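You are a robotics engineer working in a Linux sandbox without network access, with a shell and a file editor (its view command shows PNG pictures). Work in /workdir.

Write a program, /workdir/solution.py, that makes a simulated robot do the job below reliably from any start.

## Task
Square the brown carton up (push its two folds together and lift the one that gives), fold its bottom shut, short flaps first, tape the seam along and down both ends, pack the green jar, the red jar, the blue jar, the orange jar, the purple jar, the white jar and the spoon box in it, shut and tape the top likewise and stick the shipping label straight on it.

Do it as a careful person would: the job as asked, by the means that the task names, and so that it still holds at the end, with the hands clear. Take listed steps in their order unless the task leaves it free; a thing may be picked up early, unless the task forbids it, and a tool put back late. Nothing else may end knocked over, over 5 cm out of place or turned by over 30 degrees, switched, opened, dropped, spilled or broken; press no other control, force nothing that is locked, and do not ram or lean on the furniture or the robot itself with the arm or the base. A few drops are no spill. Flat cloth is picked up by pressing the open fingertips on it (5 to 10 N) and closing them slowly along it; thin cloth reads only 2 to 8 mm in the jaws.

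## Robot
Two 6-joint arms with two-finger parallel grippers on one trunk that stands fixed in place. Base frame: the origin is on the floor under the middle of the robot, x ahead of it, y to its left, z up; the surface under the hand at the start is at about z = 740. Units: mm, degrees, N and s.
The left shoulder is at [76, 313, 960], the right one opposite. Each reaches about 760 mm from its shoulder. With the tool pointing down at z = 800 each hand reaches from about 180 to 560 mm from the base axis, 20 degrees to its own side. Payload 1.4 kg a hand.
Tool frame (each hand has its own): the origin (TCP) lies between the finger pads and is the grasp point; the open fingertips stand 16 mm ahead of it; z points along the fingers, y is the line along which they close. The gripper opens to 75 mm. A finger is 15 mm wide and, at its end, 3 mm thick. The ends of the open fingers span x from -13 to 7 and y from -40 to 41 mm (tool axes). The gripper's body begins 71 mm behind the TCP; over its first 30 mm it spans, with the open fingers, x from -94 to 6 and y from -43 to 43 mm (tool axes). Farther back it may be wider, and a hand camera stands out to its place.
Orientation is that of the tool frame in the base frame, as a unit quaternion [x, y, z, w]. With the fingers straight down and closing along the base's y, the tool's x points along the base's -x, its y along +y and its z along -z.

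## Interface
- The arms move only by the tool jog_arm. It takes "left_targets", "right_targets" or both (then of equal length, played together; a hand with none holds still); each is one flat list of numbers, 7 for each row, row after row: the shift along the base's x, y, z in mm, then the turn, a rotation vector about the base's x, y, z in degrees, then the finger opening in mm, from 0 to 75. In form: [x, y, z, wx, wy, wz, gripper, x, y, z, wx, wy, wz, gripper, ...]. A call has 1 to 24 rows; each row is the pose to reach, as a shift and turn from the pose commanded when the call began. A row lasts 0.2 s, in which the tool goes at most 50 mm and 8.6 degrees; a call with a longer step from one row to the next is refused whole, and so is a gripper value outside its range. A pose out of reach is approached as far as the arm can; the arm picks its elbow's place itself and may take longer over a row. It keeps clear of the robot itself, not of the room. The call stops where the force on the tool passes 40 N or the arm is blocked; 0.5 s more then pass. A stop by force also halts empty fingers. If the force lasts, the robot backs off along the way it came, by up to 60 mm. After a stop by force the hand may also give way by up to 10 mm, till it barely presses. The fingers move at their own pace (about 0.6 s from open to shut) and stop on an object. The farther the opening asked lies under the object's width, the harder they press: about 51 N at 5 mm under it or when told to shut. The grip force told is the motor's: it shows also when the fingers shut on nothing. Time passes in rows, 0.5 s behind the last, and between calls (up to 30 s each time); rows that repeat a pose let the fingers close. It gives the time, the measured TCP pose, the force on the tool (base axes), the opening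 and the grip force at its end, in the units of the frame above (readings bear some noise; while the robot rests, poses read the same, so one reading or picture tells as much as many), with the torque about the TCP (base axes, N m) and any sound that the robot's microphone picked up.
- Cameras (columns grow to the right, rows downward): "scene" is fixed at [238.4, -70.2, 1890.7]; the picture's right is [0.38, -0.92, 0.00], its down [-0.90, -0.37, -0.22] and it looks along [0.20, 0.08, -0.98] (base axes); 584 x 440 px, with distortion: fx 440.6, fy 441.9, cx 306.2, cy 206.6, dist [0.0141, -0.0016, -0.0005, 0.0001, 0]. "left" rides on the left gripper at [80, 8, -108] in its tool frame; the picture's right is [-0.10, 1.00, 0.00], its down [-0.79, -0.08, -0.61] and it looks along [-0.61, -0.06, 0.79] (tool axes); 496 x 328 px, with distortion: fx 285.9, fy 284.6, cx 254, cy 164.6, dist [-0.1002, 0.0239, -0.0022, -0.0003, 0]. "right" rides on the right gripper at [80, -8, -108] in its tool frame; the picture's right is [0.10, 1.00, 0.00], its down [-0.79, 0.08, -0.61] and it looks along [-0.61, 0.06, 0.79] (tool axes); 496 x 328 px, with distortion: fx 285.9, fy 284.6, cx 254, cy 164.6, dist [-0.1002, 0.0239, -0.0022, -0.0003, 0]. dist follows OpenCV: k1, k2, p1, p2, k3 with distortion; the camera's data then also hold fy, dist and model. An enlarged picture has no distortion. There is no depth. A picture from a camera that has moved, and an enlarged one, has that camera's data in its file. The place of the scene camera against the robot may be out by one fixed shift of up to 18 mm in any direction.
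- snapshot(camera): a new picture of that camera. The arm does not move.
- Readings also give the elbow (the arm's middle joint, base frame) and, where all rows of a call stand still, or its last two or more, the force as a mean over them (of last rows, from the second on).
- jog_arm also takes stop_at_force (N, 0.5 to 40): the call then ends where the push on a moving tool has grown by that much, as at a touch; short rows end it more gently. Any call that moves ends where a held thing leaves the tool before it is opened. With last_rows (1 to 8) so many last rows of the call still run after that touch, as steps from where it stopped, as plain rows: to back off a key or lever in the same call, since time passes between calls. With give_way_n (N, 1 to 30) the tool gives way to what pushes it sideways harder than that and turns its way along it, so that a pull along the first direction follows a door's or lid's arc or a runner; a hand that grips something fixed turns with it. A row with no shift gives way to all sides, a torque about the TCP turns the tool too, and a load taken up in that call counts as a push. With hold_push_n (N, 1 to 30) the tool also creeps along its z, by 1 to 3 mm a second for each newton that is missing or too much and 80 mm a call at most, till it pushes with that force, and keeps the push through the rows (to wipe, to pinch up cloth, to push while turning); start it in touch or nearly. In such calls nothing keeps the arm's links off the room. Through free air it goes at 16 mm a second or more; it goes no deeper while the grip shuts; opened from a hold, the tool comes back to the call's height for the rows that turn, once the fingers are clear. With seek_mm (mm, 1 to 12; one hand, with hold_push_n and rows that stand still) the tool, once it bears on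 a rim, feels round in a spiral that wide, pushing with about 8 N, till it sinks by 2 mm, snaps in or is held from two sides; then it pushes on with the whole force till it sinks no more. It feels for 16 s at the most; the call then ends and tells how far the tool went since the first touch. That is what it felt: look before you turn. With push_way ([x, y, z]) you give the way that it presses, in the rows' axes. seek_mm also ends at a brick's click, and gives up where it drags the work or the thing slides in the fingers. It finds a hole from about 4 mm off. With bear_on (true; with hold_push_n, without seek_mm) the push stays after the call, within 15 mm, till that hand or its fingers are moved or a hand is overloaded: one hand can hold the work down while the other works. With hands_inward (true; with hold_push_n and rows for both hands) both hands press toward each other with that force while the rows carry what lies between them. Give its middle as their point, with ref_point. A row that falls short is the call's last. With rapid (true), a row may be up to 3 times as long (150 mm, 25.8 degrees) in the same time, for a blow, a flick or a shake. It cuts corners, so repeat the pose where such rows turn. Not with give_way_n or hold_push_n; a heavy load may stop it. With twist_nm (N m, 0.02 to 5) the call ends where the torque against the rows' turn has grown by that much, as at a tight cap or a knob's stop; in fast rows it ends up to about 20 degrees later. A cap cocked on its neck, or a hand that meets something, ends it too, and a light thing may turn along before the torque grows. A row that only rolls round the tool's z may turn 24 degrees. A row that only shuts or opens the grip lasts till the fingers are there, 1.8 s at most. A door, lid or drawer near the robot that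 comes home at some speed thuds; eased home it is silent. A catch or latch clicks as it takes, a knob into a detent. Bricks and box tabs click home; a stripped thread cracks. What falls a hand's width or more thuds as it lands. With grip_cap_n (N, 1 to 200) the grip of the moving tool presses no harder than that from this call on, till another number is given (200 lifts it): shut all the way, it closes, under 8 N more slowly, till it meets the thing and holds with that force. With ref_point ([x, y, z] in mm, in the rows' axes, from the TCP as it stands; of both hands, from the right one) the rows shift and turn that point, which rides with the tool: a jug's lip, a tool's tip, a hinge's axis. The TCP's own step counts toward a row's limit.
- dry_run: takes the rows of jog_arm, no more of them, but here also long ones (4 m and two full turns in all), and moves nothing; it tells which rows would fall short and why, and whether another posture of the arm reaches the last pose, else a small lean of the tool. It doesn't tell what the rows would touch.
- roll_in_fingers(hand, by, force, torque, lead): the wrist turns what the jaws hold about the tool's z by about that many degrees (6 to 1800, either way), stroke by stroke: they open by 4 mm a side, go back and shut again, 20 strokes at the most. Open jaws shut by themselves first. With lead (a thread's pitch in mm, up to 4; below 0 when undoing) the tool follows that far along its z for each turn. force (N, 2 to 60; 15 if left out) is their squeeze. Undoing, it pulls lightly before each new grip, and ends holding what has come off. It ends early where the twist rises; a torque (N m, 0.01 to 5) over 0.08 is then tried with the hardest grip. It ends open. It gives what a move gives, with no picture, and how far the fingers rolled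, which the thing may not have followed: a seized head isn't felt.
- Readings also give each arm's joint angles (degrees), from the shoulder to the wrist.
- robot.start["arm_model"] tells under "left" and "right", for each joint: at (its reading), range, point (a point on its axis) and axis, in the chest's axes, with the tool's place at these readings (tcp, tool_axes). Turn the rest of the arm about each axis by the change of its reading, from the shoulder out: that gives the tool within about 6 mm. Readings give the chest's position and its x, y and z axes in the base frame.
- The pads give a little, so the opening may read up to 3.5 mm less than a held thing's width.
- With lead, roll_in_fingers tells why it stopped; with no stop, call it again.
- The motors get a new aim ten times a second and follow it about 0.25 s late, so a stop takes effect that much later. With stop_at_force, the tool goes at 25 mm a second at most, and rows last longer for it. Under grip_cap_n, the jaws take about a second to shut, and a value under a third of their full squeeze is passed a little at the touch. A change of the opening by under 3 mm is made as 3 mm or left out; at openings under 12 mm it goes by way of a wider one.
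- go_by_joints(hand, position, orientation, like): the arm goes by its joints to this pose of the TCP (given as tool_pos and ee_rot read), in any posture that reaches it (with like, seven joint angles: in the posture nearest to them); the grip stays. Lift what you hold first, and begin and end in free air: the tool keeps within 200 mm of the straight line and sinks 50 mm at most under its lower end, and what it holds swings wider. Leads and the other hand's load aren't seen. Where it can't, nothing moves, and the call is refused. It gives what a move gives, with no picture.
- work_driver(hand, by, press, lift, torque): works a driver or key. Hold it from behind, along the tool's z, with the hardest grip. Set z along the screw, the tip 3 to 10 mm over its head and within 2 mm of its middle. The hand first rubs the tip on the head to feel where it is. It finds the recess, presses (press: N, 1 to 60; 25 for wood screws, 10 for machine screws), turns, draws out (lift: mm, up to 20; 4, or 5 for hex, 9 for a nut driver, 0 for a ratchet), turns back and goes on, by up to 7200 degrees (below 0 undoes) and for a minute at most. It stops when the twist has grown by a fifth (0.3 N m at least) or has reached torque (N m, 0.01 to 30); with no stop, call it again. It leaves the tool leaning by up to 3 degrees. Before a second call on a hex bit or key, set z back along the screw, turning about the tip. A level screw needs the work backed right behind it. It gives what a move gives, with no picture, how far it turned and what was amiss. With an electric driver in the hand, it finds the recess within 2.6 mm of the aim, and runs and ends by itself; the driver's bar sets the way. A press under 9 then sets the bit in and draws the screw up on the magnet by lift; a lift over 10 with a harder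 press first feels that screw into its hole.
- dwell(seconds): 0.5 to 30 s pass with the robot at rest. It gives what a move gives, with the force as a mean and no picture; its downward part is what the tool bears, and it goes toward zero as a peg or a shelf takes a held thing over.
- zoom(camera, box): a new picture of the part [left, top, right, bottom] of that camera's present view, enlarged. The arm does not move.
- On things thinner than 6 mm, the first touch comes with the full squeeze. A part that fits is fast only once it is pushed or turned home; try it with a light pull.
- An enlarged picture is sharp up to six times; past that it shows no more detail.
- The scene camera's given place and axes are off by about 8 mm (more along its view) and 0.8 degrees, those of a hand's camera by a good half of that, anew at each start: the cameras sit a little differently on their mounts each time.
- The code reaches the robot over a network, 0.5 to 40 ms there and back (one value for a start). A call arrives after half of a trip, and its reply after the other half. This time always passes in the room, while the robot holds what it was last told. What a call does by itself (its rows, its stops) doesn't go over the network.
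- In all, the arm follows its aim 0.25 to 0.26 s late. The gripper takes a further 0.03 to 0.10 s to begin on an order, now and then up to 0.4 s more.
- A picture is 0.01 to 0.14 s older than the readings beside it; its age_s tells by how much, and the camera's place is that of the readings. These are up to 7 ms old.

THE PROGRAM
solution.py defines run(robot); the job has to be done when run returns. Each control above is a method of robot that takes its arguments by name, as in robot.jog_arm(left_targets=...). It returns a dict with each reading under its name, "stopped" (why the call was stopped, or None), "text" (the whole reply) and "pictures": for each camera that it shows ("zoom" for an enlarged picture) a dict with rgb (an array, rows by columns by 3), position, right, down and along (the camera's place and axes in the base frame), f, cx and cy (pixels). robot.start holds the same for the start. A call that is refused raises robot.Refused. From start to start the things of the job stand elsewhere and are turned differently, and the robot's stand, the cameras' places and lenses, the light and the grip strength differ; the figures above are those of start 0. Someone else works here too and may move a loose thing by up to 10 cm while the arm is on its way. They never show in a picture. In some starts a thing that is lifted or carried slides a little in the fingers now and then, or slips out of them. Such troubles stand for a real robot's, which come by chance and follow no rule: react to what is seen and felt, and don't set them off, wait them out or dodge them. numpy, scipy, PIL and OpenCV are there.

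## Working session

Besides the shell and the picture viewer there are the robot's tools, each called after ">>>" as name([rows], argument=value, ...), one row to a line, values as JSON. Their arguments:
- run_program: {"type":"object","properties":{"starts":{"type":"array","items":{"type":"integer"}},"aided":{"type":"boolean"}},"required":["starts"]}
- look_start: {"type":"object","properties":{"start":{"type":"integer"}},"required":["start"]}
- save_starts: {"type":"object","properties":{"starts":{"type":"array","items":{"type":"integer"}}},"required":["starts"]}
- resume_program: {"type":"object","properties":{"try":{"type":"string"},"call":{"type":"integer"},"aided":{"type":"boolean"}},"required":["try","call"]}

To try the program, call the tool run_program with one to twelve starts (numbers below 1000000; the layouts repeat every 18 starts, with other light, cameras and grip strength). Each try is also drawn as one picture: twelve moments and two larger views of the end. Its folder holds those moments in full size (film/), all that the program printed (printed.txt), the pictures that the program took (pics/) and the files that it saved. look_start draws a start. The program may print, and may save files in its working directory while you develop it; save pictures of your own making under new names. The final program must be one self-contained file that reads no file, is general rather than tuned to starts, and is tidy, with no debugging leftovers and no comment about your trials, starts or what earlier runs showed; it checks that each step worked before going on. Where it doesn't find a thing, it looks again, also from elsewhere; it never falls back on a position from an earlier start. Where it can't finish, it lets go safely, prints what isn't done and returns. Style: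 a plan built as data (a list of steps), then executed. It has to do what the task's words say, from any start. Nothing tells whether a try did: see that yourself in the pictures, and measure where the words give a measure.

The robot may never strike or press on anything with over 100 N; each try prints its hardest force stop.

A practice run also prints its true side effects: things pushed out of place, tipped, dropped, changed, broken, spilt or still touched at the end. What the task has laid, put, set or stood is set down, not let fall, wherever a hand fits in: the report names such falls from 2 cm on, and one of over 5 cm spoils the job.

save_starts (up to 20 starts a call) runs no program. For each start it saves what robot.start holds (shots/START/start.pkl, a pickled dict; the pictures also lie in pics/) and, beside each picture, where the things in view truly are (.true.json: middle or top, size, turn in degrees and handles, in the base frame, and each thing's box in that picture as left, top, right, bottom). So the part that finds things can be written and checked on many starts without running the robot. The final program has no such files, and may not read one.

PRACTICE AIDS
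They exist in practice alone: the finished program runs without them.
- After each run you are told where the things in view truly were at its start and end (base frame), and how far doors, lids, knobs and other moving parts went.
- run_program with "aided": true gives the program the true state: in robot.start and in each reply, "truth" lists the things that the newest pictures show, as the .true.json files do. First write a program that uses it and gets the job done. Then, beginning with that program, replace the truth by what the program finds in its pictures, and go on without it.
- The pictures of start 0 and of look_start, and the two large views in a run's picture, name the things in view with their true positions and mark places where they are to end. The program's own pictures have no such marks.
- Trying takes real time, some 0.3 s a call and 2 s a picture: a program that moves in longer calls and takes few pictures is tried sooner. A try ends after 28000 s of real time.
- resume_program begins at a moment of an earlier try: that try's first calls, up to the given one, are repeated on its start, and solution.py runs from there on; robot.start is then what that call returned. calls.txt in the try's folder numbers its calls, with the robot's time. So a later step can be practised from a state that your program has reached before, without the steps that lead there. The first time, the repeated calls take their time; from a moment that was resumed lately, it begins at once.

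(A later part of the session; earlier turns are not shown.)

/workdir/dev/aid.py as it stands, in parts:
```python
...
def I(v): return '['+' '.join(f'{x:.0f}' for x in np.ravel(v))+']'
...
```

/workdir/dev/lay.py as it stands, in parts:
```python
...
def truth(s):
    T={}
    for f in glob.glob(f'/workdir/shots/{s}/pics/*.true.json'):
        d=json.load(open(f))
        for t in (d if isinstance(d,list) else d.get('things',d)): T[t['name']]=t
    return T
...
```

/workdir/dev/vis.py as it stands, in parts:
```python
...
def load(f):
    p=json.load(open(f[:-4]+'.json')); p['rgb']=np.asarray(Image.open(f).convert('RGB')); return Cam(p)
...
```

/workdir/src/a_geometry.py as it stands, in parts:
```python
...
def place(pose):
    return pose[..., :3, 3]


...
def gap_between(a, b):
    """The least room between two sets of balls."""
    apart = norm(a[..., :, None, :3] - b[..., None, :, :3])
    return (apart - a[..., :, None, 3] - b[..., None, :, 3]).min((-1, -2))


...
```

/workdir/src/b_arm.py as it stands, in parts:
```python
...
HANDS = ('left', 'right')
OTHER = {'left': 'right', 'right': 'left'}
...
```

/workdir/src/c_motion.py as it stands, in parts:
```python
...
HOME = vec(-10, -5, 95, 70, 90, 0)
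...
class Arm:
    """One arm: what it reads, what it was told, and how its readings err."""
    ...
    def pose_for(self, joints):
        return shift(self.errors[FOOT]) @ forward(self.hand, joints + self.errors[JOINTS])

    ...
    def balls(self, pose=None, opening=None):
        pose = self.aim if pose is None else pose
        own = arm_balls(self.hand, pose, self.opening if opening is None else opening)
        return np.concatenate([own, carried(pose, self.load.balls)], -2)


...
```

```bash
cd /workdir; cat dev/aid.py dev/fake.py dev/b.sh dev/lay.py dev/t34.py; cat dev/old.py
```

```text
# ---- development aids (never in the final program)
import pickle, time
np.set_printoptions(precision=1, suppress=True, linewidth=170)
CALS={6:{'right':[.48,.1,-.27,1.55,2.06,.45,-4.39,1.97,-.01,.41,-.09,-.02,9.05,1.85,1.63],'left':[.46,.09,-.71,1.65,.39,-3.35,-1.82,1.39,4.37,.1,-.48,.06,9.32,.52,-.32]},
 5:{'right':[-.49,-.29,-.56,-2.99,-2.15,-1.87,3.92,.8,1.47,-.17,.15,-.07,-12.02,-3.02,1.92],'left':[-.04,-.45,.41,.22,.48,-.58,-4.94,1.58,-1.25,.38,-.11,-.02,4.32,-2.34,1.18]}}
def I(v): return '['+' '.join(f'{x:.0f}' for x in np.ravel(v))+']'
class Dev(Cell):
    def __init__(s,robot,cal=None):
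        Cell.__init__(s,robot); s.log=[]; s.n=0; s.truth={}; s.x={}; s.see(robot.start)
        if 'scene' in robot.start.get('pictures',{}): s.scene={k:v for k,v in robot.start['pictures']['scene'].items() if k!='rgb'}
        if cal:
            for h,a in s.arms.items():
                a.errors=np.array(CALS[cal][h]); a.accept()
    def see(s,r):
        s.t=r.get('t',getattr(s,'t',0)); s.fresh={t['name'] for t in r.get('truth',[])}
        for t in r.get('truth',[]): s.truth[t['name']]=t
    def call(s,control,**kw):
        r=Cell.call(s,control,**kw); s.n+=1; s.see(r)
        extra=[l for l in r['text'].split('\n') if l and not any(l.startswith(k) for k in('stops so','t:','left_','right_','chest','left joints','right joints'))]
        if extra and control=='jog_arm' and not('stop_at_force' in kw and len(extra)==1): print(f'[{s.n}]',[e[:150] for e in extra])
        s.log.append(dict({k:v for k,v in r.items() if k not in('pictures','text','arm_model')},n=s.n,control=control,cams={c:{k:v for k,v in p.items() if k!='rgb'} for c,p in r.get('pictures',{}).items()},
            arms={h:dict(pose=a.pose,reading=a.reading,errors=a.errors) for h,a in s.arms.items()}))
        return r
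    def mark(s,name):
        """state for resume_program"""
        st={k:v for k,v in s.__dict__.items() if k not in('robot','log')}
        open(f'state_{name}.pkl','wb').write(pickle.dumps(plain(st))); print(f'[mark {name}: call {s.n} t={s.t:.0f}]')
    def save(s): pickle.dump(s.log,open('log.pkl','wb'))
    def snap(s,c): return s.call('snapshot',camera=c)['pictures'][c]
    def zoom_at(s,p,size):
        c=s.scene; d=np.asarray(p,float)-c['position']; z=d@c['along']; u=c['cx']+c['f']*(d@c['right'])/z; v=c['cy']+c['f']*(d@c['down'])/z
        w=min(size*c['f']/z/2,219); u=np.clip(u,w*1.32,584-w*1.32); v=np.clip(v,w,440-w)
        return s.call('zoom',camera='scene',box=[int(b) for b in(max(0,u-w*1.32),v-w,min(584,u+w*1.32),v+w)])
    def st(s,tag='',hs=HANDS):
        o=f'[{s.n}] {tag}'
        for h in hs:
            a=s.arms[h]; p=at(a.pose,a.contact); o+=f' |{h[0].upper()} p{I(p)} e{I(p-at(a.aim,a.contact))} F{a.push()} w{a.width:.0f}'
        print(o)
    def ang(s,tag=''):
        print('   ',tag,' '.join(f"{''.join(w[0] for w in n.split()[2:])}={t['now']:.0f}{'' if n in s.fresh else '?'}" for n,t in sorted(s.truth.items(),key=lambda x:x[0][::-1]) if 'now' in t and 'carton' in n and n not in('brown carton back wall',) and abs(t['now'])>1.5),
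              *[f"{I(t['centre'])} y{t['yaw']:.0f} t{t['tilt']}" for n,t in s.truth.items() if n=='brown carton'])
def plain(o):
    if isinstance(o,tuple) and hasattr(o,'_fields'): return {'@t':type(o).__name__,'v':[plain(x) for x in o]}
    if isinstance(o,dict): return {k:plain(v) for k,v in o.items()}
    if isinstance(o,(list,tuple)): return type(o)(plain(x) for x in o)
    if type(o).__name__ in globals() and hasattr(o,'__dict__'): return {'@o':type(o).__name__,'v':plain(o.__dict__)}
    return o
def unplain(o):
    if isinstance(o,dict):
        if '@t' in o: return globals()[o['@t']](*[unplain(x) for x in o['v']])
        if '@o' in o: x=object.__new__(globals()[o['@o']]); x.__dict__.update(unplain(o['v'])); return x
        return {k:unplain(v) for k,v in o.items()}
    if isinstance(o,(list,tuple)): return type(o)(unplain(x) for x in o)
    return o
def resume(robot,run,name):
    import glob
    d=object.__new__(Dev); d.__dict__.update(unplain(pickle.load(open(glob.glob(f'/workdir/runs/{run}*/state_{name}.pkl')[0],'rb')))); d.robot=robot; d.log=[]
    return d
def truth_things(d):
    for n,t in d.truth.items():
        T=on_table(*t['centre'][:2],t.get('yaw',0)) if 'centre' in t else None
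        if n.endswith('jar'): d.things[n]=[drum(T,24,56)]
        if n=='spoon box': d.things[n]=[block(T,(-58,-17,0),(58,17,32))]
def true_box(d,bottom_up):
    """pose of the upright carton (z up) from the truth"""
    t=d.truth['brown carton']
    c=np.array(t['centre'],float); near=d.guess
    yaw=heading(near)+wrap(t['yaw']-heading(near),180); y=along(rot(Z,yaw),Y); s=np.sign((place(near)-c)@y)
    T=shift(c+s*76.75*y)@rot(Z,yaw); T[2,3]=TABLE+(HALF_FLAT if bottom_up else 49); return T
def true_gun(d):
    g=d.truth['red tape gun']; return on_table(*g['handles'][0][:2],g['yaw'])@shift(0,0,GUN_LEVEL)
def gun_now(d,tag=''):
    g=d.truth['red tape gun']; a=d.arms['right']; G=a.pose@inv(d.grasp)
    print(tag,'gun',I(g['centre']),I(g['handles'][0]),g['yaw'],g['tilt'],'' if 'red tape gun' in d.fresh else 'STALE','model',I(at(G,(92.7,17.8,0))),I(place(G)))
def tape_rep(d,seam,tag,pic=230):
    R=d.arms['right']; r=d.call('dwell',seconds=.6); p=at(inv(seam)@R.pose,R.contact); Gn=inv(seam)@R.pose@inv(d.grasp)
    print(tag,'roller',I(p),'e',I(atan2(-Gn[2,0],-Gn[0,0])),'axis',I(100*Gn[:3,2]),'F',along(inv(seam),R.push()),'felt',along(inv(seam),-np.array(r['right_mean force'])-4.6*Z),'w',r['right_width'],end='')
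    if pic: d.zoom_at(at(R.pose,R.contact),pic)
    d.ang()
def cam_mount(h):
    s=-SIDE[h]; T=shift(80,8*s,-108); r=unit(vec(-.1*s,1,0)); a=unit(vec(-.61,-.06*s,.79)); T[:3,:3]=np.c_[r,np.cross(a,r),a]; return T
def peek(d,h,p,dirn,dist):
    c=choices(roll=range(0,360,20),a=(-20,0,20),b=(-15,0,15)); z=unit(dirn); x=unit(np.cross(z,Z)); T=shift(p); T[:3,:3]=np.c_[x,np.cross(z,x),z]
    P=T@rot(Y,c.a)@rot(X,c.b)@shift(0,0,-dist)@rot(Z,c.roll)@rot(X,-14)@inv(cam_mount(h))
    d.travel(h,d.choose(h,P,75,np.hypot(c.a,c.b)/100).way[0],75); d.call('dwell',seconds=.5); return d.snap(h)
def find_box(d):
    if 'FAKE' in globals(): return
    d.snap('scene'); t=d.truth['brown carton']; c=np.array(t['centre'],float); near=d.box
    if 'brown carton' not in d.fresh: print('box STALE'); return
    R=rot(Z,wrap(t['yaw']-heading(near),180))@near; y=along(R,Y); s=np.sign((place(near)-c)@y)
    R[:2,3]=(c+s*76.75*y)[:2]; print('   box off',I(place(R)-place(near)),round(wrap(heading(R)-heading(near)),1),t['tilt']); d.set_box(R)
def find_items(d,show=False):
    d.snap('scene'); d.items=getattr(d,'items',{})
    for n in ITEMS:
        t=d.truth[n]
        if n in d.items and (n not in d.fresh or 'FAKE' in globals()): continue
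        d.items[n]=shift(*t['centre'][:2],t['foot_top_z'][0])@rot(Z,t['yaw']); d.things[n]=item_solids(n,d.items[n])
        p=at(inv(d.box),t['centre'])
        if show and abs(p[0])<110 and abs(p[1])<75: print('  ',n,I(p),t['tilt'],t['foot_top_z'],end='')
    if show: print()
def label_rep(d,tag,size=260):
    d.zoom_at(at(lid(d.box),(0,0,20)),size); t=d.truth['shipping label']; print(tag,I(at(inv(lid(d.box)),t['centre'])),round(wrap(t['yaw']-90-heading(d.box),180)),t['tilt'],t['foot_top_z'],'' if t['name'] in d.fresh else 'STALE'); d.ang()
"""runs solution.py against a kinematic stand-in (no physics) to catch errors"""
import sys,pickle,numpy as np,os
sys.path.insert(0,'/workdir'); os.chdir('/tmp')
import solution as S
class Fake:
    class Refused(Exception): pass
    def __init__(s,start):
        s.start=pickle.load(open(f'/workdir/shots/{start}/start.pkl','rb'))
        sys.path.insert(0,'/workdir/dev'); import lay
        s.start['truth']=list(lay.truth(start).values()); s.r=dict(s.start); s.T={h:S.Arm(h,s.start).reading for h in S.HANDS}; s.rows=0
    def jog_arm(s,**kw):
        n=0
        for h in S.HANDS:
            if h+'_targets' in kw:
                rows=np.reshape(kw[h+'_targets'],(-1,7)); n=len(rows); r=rows[-1]; T=S.twist([0,0,0,*r[3:6]])@s.T[h]; T[:3,3]=s.T[h][:3,3]+r[:3]; s.T[h]=T; q=S.inverse(h,T)
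                s.r.update({h+'_tool_pos':list(T[:3,3]),h+'_ee_rot':list(S.Rotation.from_matrix(T[:3,:3]).as_quat()),h+'_width':r[6],h+'_joint angles':[*q[:2],0,*q[2:]]})
        s.r.update(t=s.r['t']+.5+.2*n,stopped=None,text='',pictures={}); return dict(s.r)
    def snapshot(s,camera): return dict(s.r,pictures=s.start['pictures'])
    def zoom(s,camera,box): return dict(s.r,pictures={'zoom':s.start['pictures'][camera]})
    def dwell(s,seconds): return dict(s.r,**{h+'_mean force':[0,0,0] for h in S.HANDS})
S.FAKE=True; S.expect=lambda *a:None
_res=S.resume
def resume(robot,run,name):
    d=_res(robot,run,name); robot.start['truth']=robot.r['truth']=list(d.truth.values()); robot.T={h:a.command for h,a in d.arms.items()}
    robot.jog_arm(**{h+'_targets':[0,0,0,0,0,0,a.opening] for h,a in d.arms.items()}); return d
S.resume=resume
S.run(Fake(int(sys.argv[1]) if len(sys.argv)>1 else 6))
#!/bin/bash
# b.sh experiment.py -> solution.py from src modules + aids + experiment
cd /workdir; cat src/[a-y]*.py dev/aid.py "$@" > solution.py; python3 -m py_compile solution.py
import json,glob,numpy as np
def truth(s):
    T={}
    for f in glob.glob(f'/workdir/shots/{s}/pics/*.true.json'):
        d=json.load(open(f))
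        for t in (d if isinstance(d,list) else d.get('things',d)): T[t['name']]=t
    return T
def flat(s):
    T=truth(s); c=T.get('brown carton')
    if not c: return None
    a=np.radians(c['yaw']+90); R=np.array([[np.cos(a),-np.sin(a)],[np.sin(a),np.cos(a)]]); return np.array(c['centre'][:2])+R@[0,-75],c['yaw']+90
FL={s:flat(s) for s in range(18) if flat(s)}
from old import *
def test_poses(h):
    c=choices(x=(300,400,480),y=(-120,0,120) if h=='right' else (0,120,240),lean=(0,30),spin=(-50,0,50))
    P=(shift(c.x,c.y,770)@rot(X,SIDE[h]*c.lean)@rot(Z,c.spin)@DOWN)[:,0]; J=inverse(h,P); return J[joint_room(J)>5]
def compare(E,ref):
    A,B=[np.vstack([at(true_pose(h,test_poses(h),e[i]),TIP*Z) for i,h in enumerate(HANDS)]) for e in (E,ref)]
    s=least_squares(lambda x:(at(on_table(*x)@shift(0,0,-TABLE),A)-B).ravel(),np.zeros(3)); r=s.fun.reshape(-1,3); n=len(test_poses('left'))
    return f'rms{np.sqrt((r**2).mean(0))} max{np.abs(r).max(0)} L{r[:n].mean(0)} R{r[n:].mean(0)}'
def run1(V,C):
    t0=time.time()
    flat=shift(*C,752.5); board=flat@shift(265,0,-12)@rot(Y,-57)@shift(150,0,0)
    view,point,rays,pts,pl=match_up(V,[plane_grid(flat,150,220,.8),plane_grid(board,200,300,.8)]); t1=time.time()
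    E,pts,miss,wob=adjust(V,view,point,rays,pts)
    on=(pl==0)&(abs(pts[:,0]-C[0])<100)&(abs(pts[:,1]-C[1]+75)<90); dz=752.5-np.median(pts[on,2]); E[:,14]+=dz
    return E,f'n={len(V)} pts{np.bincount(pl)} obs {len(view)} miss {np.median(miss):.2f} dz {dz:.1f} wob{wob.std(0)*[1,1,1,10,10,10]} t {t1-t0:.0f}+{time.time()-t1:.0f}'
if __name__=='__main__':
  for s,C in((5,(473,-120)),(6,(373,-70))):
    V=old_views(f'/workdir/runs/005_start{s}'); ref=np.array([CALS[s][h] for h in HANDS])
    E,o=run1(V,C); print(o); print(E); print('   vs old',compare(E,ref))
    for k in (2,3):
        for j in range(k):
            e,o=run1(V[j::k],C); print(o); print('     ',compare(e,E))
"""views from the old calibration runs"""
import sys,pickle,glob,json,time; sys.path.insert(0,'/workdir')
from solution import *
from PIL import Image
def show(a,name='m'): Image.fromarray(np.clip(a,0,255).astype('uint8')).save(f'/workdir/pics/{name}.png')
def tile(ims,cols):
    ims=list(ims); ims+=[ims[0]*0]*(-len(ims)%cols); return np.vstack([np.hstack(ims[i:i+cols]) for i in range(0,len(ims),cols)])
def old_views(R):
    L=pickle.load(open(R+'/log.pkl','rb')); E=[e for e in L if e['kind']=='snapshot']; F=sorted(glob.glob(R+'/pics/*_right.png')+glob.glob(R+'/pics/*_left.png'))[2:]; V=[]
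    for e,f in zip(E,F):
        h=list(e['cams'])[0]; p=json.load(open(f[:-4]+'.json')); p['rgb']=np.asarray(Image.open(f).convert('RGB'))
        V.append(View(Arm(h,dict(e,pictures={h:p})),p,np.zeros((0,4))))
    return V
if __name__=='__main__':
    ims=[]
    for s in (0,3,7,12):
        st=pickle.load(open(f'/workdir/shots/{s}/start.pkl','rb'))
        for h in HANDS:
            v=View(Arm(h,st),st['pictures'][h],None); ims.append(v.rgb*(.6+.4*v.clear[...,None])+(1-v.clear[...,None])*vec(70,0,0)); 
        print(Arm('left',st).mount.round(3)[:3].tolist())
    show(tile(ims,4))
```

View /workdir/start0/pics/000_scene.png

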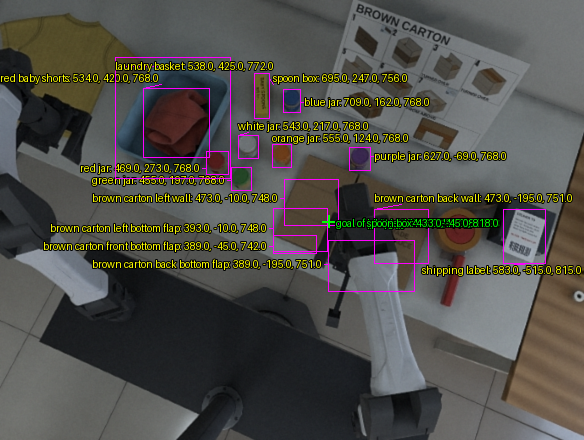

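```bash
cd /workdir; python3 - <<'E'
import sys; sys.path.insert(0,'dev')
import lay,json
T=lay.truth(0)
for k,t in T.items(): print(json.dumps(t)[:330])
E
ls shots/0 shots/0/pics; cat dev/mont.py; cat dev/plot.py; ls runs | tail -3; ls runs/056_start6
```

```text
{"name": "green jar", "centre": [455.0, 197.0, 768.0], "size": [48.0, 48.0, 56.0], "yaw": 146.0, "tilt": 0, "foot_top_z": [740.0, 796.0], "box": [-8, 145, 48, 193]}
{"name": "brown carton inside", "top": [433.0, -45.0, 818.0], "size": [208.0, 138.0], "yaw": -90.0}
{"name": "red jar", "centre": [469.0, 273.0, 768.0], "size": [48.0, 48.0, 56.0], "yaw": 172.0, "tilt": 0, "foot_top_z": [740.0, 796.0], "box": [46, 151, 87, 200]}
{"name": "blue jar", "centre": [709.0, 162.0, 768.0], "size": [48.0, 48.0, 56.0], "yaw": -107.0, "tilt": 0, "foot_top_z": [740.0, 796.0]}
{"name": "orange jar", "centre": [555.0, 124.0, 768.0], "size": [48.0, 48.0, 56.0], "yaw": 82.0, "tilt": 0, "foot_top_z": [740.0, 796.0], "box": [-7, 195, 39, 239]}
{"name": "purple jar", "centre": [627.0, -69.0, 768.0], "size": [48.0, 48.0, 56.0], "yaw": -41.0, "tilt": 0, "foot_top_z": [740.0, 796.0]}
{"name": "white jar", "centre": [543.0, 217.0, 768.0], "size": [48.0, 48.0, 56.0], "yaw": -95.0, "tilt": 0, "foot_top_z": [740.0, 796.0], "box": [37, 194, 84, 234]}
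{"name": "spoon box", "centre": [695.0, 247.0, 756.0], "size": [115.0, 34.0, 32.0], "yaw": -154.0, "tilt": 0, "foot_top_z": [740.0, 772.0]}
{"name": "shipping label", "centre": [583.0, -515.0, 815.0], "size": [76.0, 114.0, 0.0], "yaw": -90.0, "tilt": 0, "foot_top_z": [814.0, 816.0]}
{"name": "brown carton back bottom flap", "centre": [389.0, -195.0, 751.0], "handles": [[359.0, -231.0, 751.0]], "moves": "turns", "axis": [0.0, -1.0, 0.0], "pivot": [427.0, -195.0, 751.0], "now": 0.0, "shut_open": [90.0, 0.0]}
{"name": "brown carton front bottom flap", "centre": [389.0, -45.0, 742.0], "handles": [[359.0, -9.0, 742.0]], "moves": "turns", "axis": [0.0, 1.0, 0.0], "pivot": [427.0, -45.0, 742.0], "now": 0.0, "shut_open": [90.0, 0.0]}
{"name": "brown carton left bottom flap", "centre": [393.0, -10.0, 748.0], "handles": [[363.0, -34.0, 749.0]], "moves": "turns", "axis": [0.0, -1.0, 0.03], "pivot": [431.0, -10.0, 748.0], "now": 0.0, "shut_open": [90.0, 0.0]}
{"name": "brown carton back wall", "centre": [473.0, -195.0, 751.0], "moves": "turns", "axis": [-1.0, 0.0, 0.0], "pivot": [473.0, -305.0, 749.0], "now": 178.0, "shut_open": [90.0, 0.0]}
{"name": "red baby shorts", "centre": [534.0, 420.0, 768.0], "corners": [[626.0, 377.0, 758.0], [590.0, 497.0, 752.0], [464.0, 494.0, 752.0], [469.0, 350.0, 772.0]], "top_z": 811.0, "own_corners": [[516.0, 365.0, 745.0], [480.0, 436.0, 745.0], [538.0, 459.0, 745.0], [570.0, 464.0, 746.0]], "lies_open": 0.33, "neck": [525.0, 497.
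{"name": "brown carton left wall", "centre": [473.0, -10.0, 748.0], "moves": "turns", "axis": [-1.0, 0.0, 0.0], "pivot": [473.0, -85.0, 749.0], "now": 2.0, "shut_open": [90.0, 0.0]}
{"name": "laundry basket", "centre": [538.0, 425.0, 772.0], "size": [210.0, 280.0, 65.0], "yaw": -90.0, "tilt": 0, "foot_top_z": [740.0, 805.0], "box": [75, 119, 261, 281]}
shots/0:
pics
start.pkl

shots/0/pics:
000_left.json
000_left.png
000_left.true.json
000_right.json
000_right.png
000_right.true.json
000_scene.json
000_scene.png
000_scene.true.json
import sys,glob
from PIL import Image, ImageDraw, ImageEnhance
import numpy as np
def mont(files,out,cols=3,scale=1.0,gain=True):
    ims=[Image.open(f).convert('RGB') for f in files]
    w=int(max(i.width for i in ims)*scale);h=int(max(i.height for i in ims)*scale)
    rows=(len(ims)+cols-1)//cols
    W=Image.new('RGB',(w*min(cols,len(ims)),h*rows))
    for k,(f,i) in enumerate(zip(files,ims)):
        if gain:
            a=np.asarray(i).astype(float); g=min(2.0,235/max(60,np.percentile(a,99))); i=Image.fromarray(np.clip(a*max(g,1),0,255).astype('uint8'))
        i=i.resize((int(i.width*scale),int(i.height*scale)),Image.LANCZOS)
        ImageDraw.Draw(i).text((3,3),f.split('/')[-1][:-4],fill=(255,255,0))
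        W.paste(i,(w*(k%cols),h*(k//cols)))
    W.save(out)
if __name__=='__main__':
    cols=int(sys.argv[1]);scale=float(sys.argv[2])
    mont(sys.argv[3:],'/workdir/pics/m.png',cols,scale)
import sys; sys.path.insert(0,'/workdir/dev'); sys.path.insert(0,'/workdir')
import lay, numpy as np, cv2
COL={'green':(0,160,0),'red':(220,0,0),'blue':(0,0,255),'orange':(255,140,0),'purple':(150,0,200),'white':(130,130,130)}
K=.26
def px(p): p=np.asarray(p,float); return np.stack([(620-p[...,1])*K,(900-p[...,0])*K],-1)
def rect(im,c,sz,yaw,col):
    a=np.radians(yaw); R=np.array([[np.cos(a),-np.sin(a)],[np.sin(a),np.cos(a)]]); P=np.array(c[:2])+(np.array([[1,1],[1,-1],[-1,-1],[-1,1]])*np.array(sz[:2])/2)@R.T
    cv2.polylines(im,[np.int32(px(P)*8)],True,col,1,cv2.LINE_AA,3)
def draw(s):
    im=np.full((int(860*K),int(1260*K),3),255,'uint8'); T=lay.truth(s)
    for y in(300,-300): cv2.circle(im,tuple(np.int32(px([60,y]))),int(550*K),(225,225,225),1,cv2.LINE_AA); cv2.circle(im,tuple(np.int32(px([60,y]))),3,(0,0,0),-1)
    rect(im,(400,0),(8,8),0,(0,0,0))
    if s in lay.FL: c,y=lay.FL[s]; rect(im,c,(241,370),y,(150,90,30))
    for n,t in T.items():
        if n.endswith('jar'): cv2.circle(im,tuple(np.int32(px(t['centre']))),int(24*K),COL[n.split()[0]],-1,cv2.LINE_AA)
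        elif 'carton' not in n and 'size' in t and 'centre' in t: rect(im,t['centre'],t['size'],t['yaw'],{'s':(170,150,0),'r':(200,0,0)}.get(n[0],(0,120,160)))
    cv2.putText(im,str(s),(3,14),0,.5,(0,0,0)); im[-1]=im[:,-1]=0; return im
def sheet(ims,c=4):
    ims=ims+[ims[0]*0]*(-len(ims)%c); cv2.imwrite('/workdir/pics/m.png',np.vstack([np.hstack(ims[i:i+c]) for i in range(0,len(ims),c)])[...,::-1])
if __name__=='__main__':
    sheet([draw(s) for s in range(18)])
    for s in range(18):
        T=lay.truth(s); print(s,[int(np.hypot(t['centre'][0]-60,t['centre'][1]-300)) for n,t in T.items() if n.endswith('jar') or n=='spoon box'],[n for n in T if 'carton' not in n and 'jar' not in n and n not in('spoon box','shipping label','red tape gun')])
054_start6
055_start6
056_start6
calls.txt
film
film.png
log.pkl
pics
printed.txt
solution.py
state_taped.pkl
```

```bash
cd /workdir; python3 dev/plot.py; cp pics/m.png pics/layouts.png; python3 dev/mont.py 4 0.62 $(for s in 0 1 2 3 4 5 6 7 8 9 10 11 12 13 14 15 16 17; do echo shots/$s/pics/000_scene.png; done)
```

```text
0 [408, 409, 663, 525, 676, 490, 637] ['red baby shorts', 'laundry basket']
1 [255, 246, 257, 348, 570, 592, 467] []
2 [364, 464, 591, 364, 238, 582, 525] []
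3 [267, 200, 332, 453, 476, 371, 536] []
4 [430, 316, 514, 715, 319, 390, 608] []
5 [592, 542, 470, 621, 715, 670, 436] []
6 [230, 192, 407, 264, 555, 386, 548] []
7 [205, 382, 288, 184, 571, 502, 496] []
8 [405, 286, 434, 540, 539, 246, 648] []
9 [264, 335, 407, 606, 562, 443, 497] []
10 [273, 255, 384, 377, 497, 479, 590] []
11 [333, 303, 438, 334, 618, 507, 540] ['bearing bush', 'thumb nut', 'label feeder']
12 [182, 258, 224, 365, 525, 415, 578] []
13 [149, 238, 315, 337, 445, 404, 569] []
14 [323, 405, 684, 720, 518, 624, 643] []
15 [659, 300, 354, 401, 475, 510, 597] []
16 [340, 471, 719, 654, 725, 447, 604] []
17 [222, 301, 545, 218, 537, 219, 408] []
```

View /workdir/pics/layouts.png

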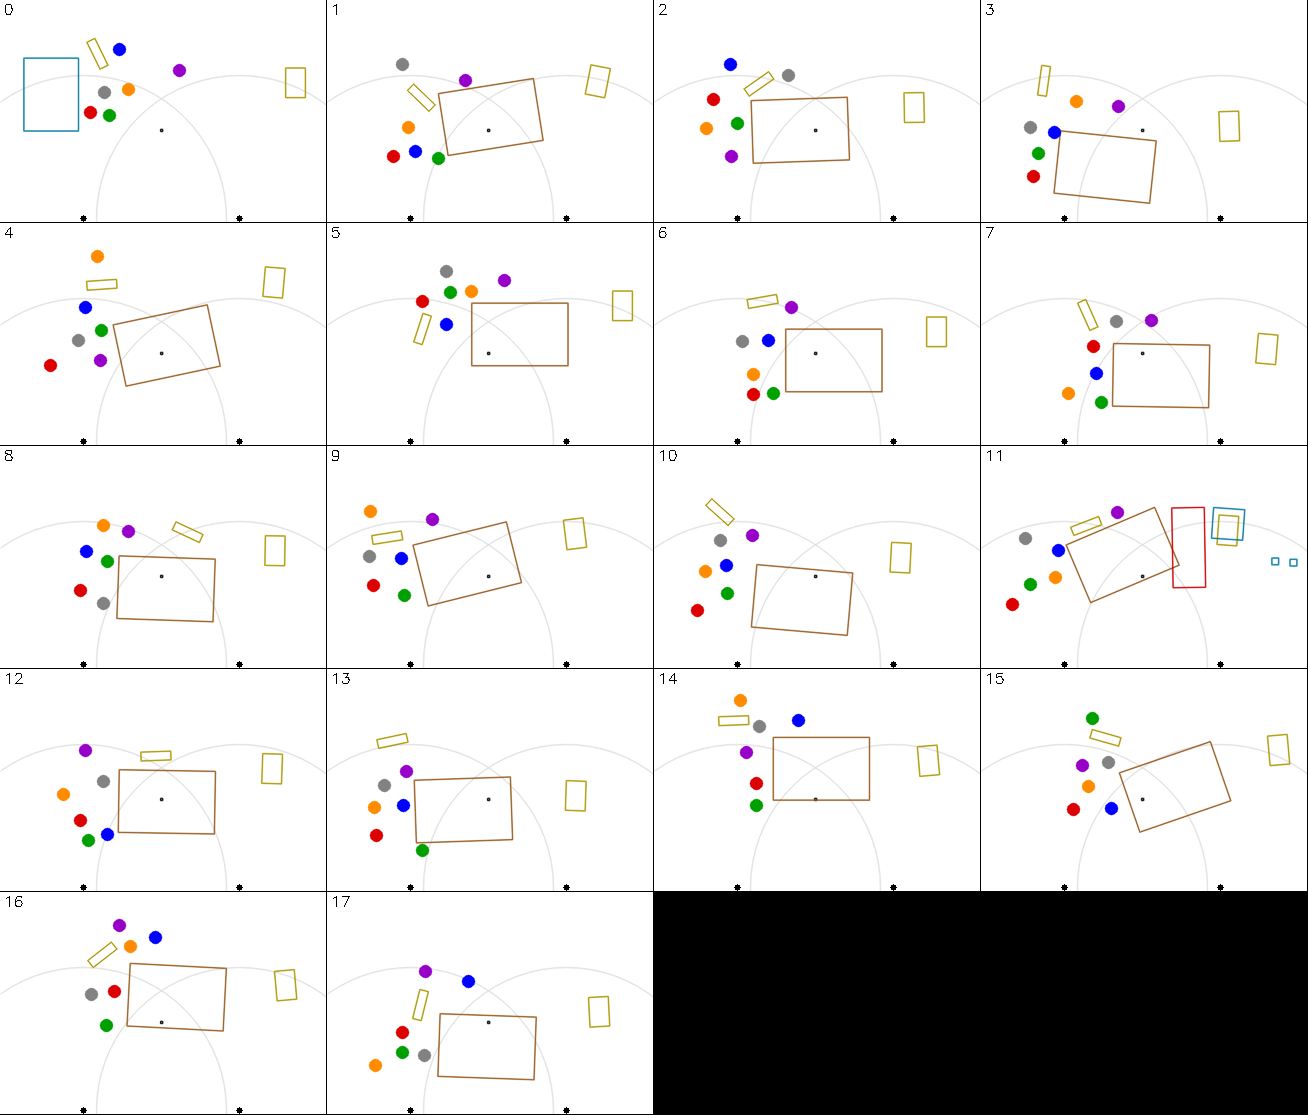

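View /workdir/pics/m.png

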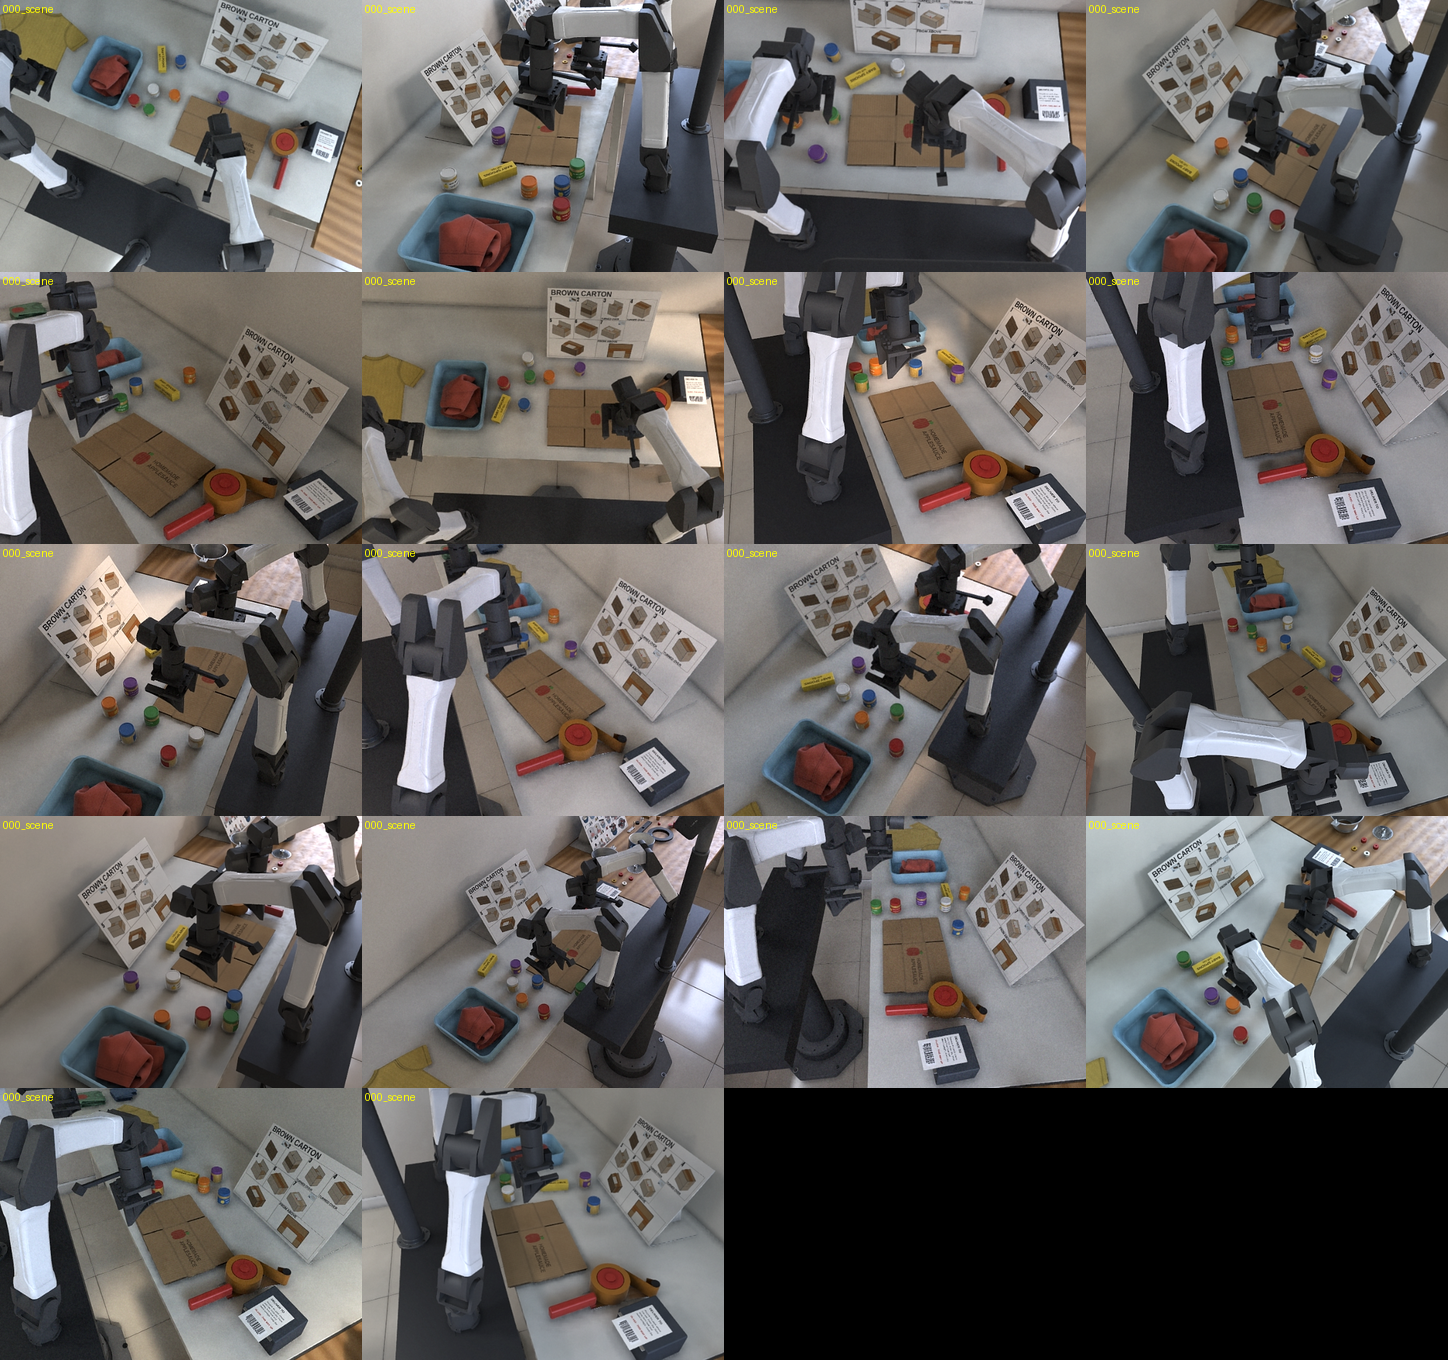

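```bash
cd /workdir; cat > dev/t35.py <<'E'
from old import *
import lay
for s in range(18):
    st=pickle.load(open(f'/workdir/shots/{s}/start.pkl','rb')); A={h:Arm(h,st) for h in HANDS}
    print(s,[(I(place(a.reading)),I(a.joints)) for a in A.values()], 'apart',int(gap_between(A['left'].balls(),A['right'].balls())),[int(gap_between(A[h].balls(A[h].pose_for(HOME)),A[OTHER[h]].balls())) for h in HANDS])
print(A['left'].pose_for(HOME))
E
dev/b.sh dev/x0.py; cd dev; python3 t35.py; cat x0.py; cat x14.py
```

```text
0 [('[310 542 960]', '[-39 24 80 76 91 -39]'), ('[309 -127 1001]', '[30 15 83 82 90 30]')] apart 410 [352, 555]
1 [('[332 283 1012]', '[3 10 86 84 90 3]'), ('[268 -53 960]', '[44 18 88 74 90 44]')] apart 194 [255, 507]
2 [('[338 294 960]', '[1 11 97 72 90 1]'), ('[273 -27 960]', '[47 23 82 75 90 47]')] apart 197 [227, 518]
3 [('[253 341 960]', '[-10 -6 115 72 90 -10]'), ('[272 34 960]', '[53 34 65 81 90 52]')] apart 181 [162, 514]
4 [('[315 240 981]', '[12 7 97 76 90 11]'), ('[271 -32 960]', '[46 22 83 75 90 46]')] apart 141 [233, 467]
5 [('[255 472 1013]', '[-35 5 92 83 90 -35]'), ('[354 -172 960]', '[21 20 85 75 90 20]')] apart 456 [405, 534]
6 [('[326 226 960]', '[14 10 98 72 90 14]'), ('[272 -37 960]', '[46 21 84 74 90 46]')] apart 132 [239, 457]
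7 [('[330 220 994]', '[14 11 89 79 91 14]'), ('[263 -75 1004]', '[42 14 84 82 90 42]')] apart 168 [286, 447]
8 [('[323 228 960]', '[13 10 99 72 90 13]'), ('[272 -28 960]', '[47 22 82 75 90 47]')] apart 125 [229, 459]
9 [('[252 349 1024]', '[-12 -6 100 86 90 -12]'), ('[272 35 960]', '[53 34 64 81 90 52]')] apart 166 [162, 514]
10 [('[302 336 960]', '[-7 4 105 71 90 -7]'), ('[272 30 960]', '[52 33 66 80 90 52]')] apart 180 [167, 521]
11 [('[327 399 998]', '[-18 12 88 80 90 -18]'), ('[310 -365 957]', '[-12 6 103 70 90 -12]')] apart 534 [524, 530]
12 [('[287 270 960]', '[6 0 109 71 90 6]'), ('[273 -28 960]', '[47 22 82 75 90 47]')] apart 167 [229, 501]
13 [('[253 364 959]', '[-15 -6 115 71 90 -15]'), ('[273 23 960]', '[52 32 68 80 90 51]')] apart 212 [174, 513]
14 [('[364 269 960]', '[5 17 90 73 90 5]'), ('[272 -32 996]', '[46 22 74 83 90 46]')] apart 178 [237, 501]
15 [('[348 185 960]', '[19 18 89 74 90 19]'), ('[321 -92 960]', '[34 22 83 75 90 34]')] apart 141 [311, 417]
16 [('[241 484 984]', '[-39 4 100 76 90 -39]'), ('[314 -116 960]', '[32 17 89 73 90 32]')] apart 390 [335, 534]
17 [('[332 315 1000]', '[-3 10 89 81 90 -3]'), ('[273 -15 960]', '[48 25 79 76 90 48]')] apart 190 [215, 520]
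[[  -0.9   -0.2    0.3  338.5]
 [  -0.2    1.     0.1  349.1]
 [  -0.3    0.    -0.9 1042.1]
 [   0.     0.     0.     1. ]]
def run(robot): pass
def run(robot):
    d=resume(robot,'055','gun'); d.n=444; cell=d
    try:
        tape(d); lay_gun(d,d.spot,TAPE_GRASP); d.go_home('right'); find_box(d); d.ang(); d.mark('taped')
        print(plan_label(d)[0]); stick_label(d); label_rep(d,'end')
    finally: d.save()
```

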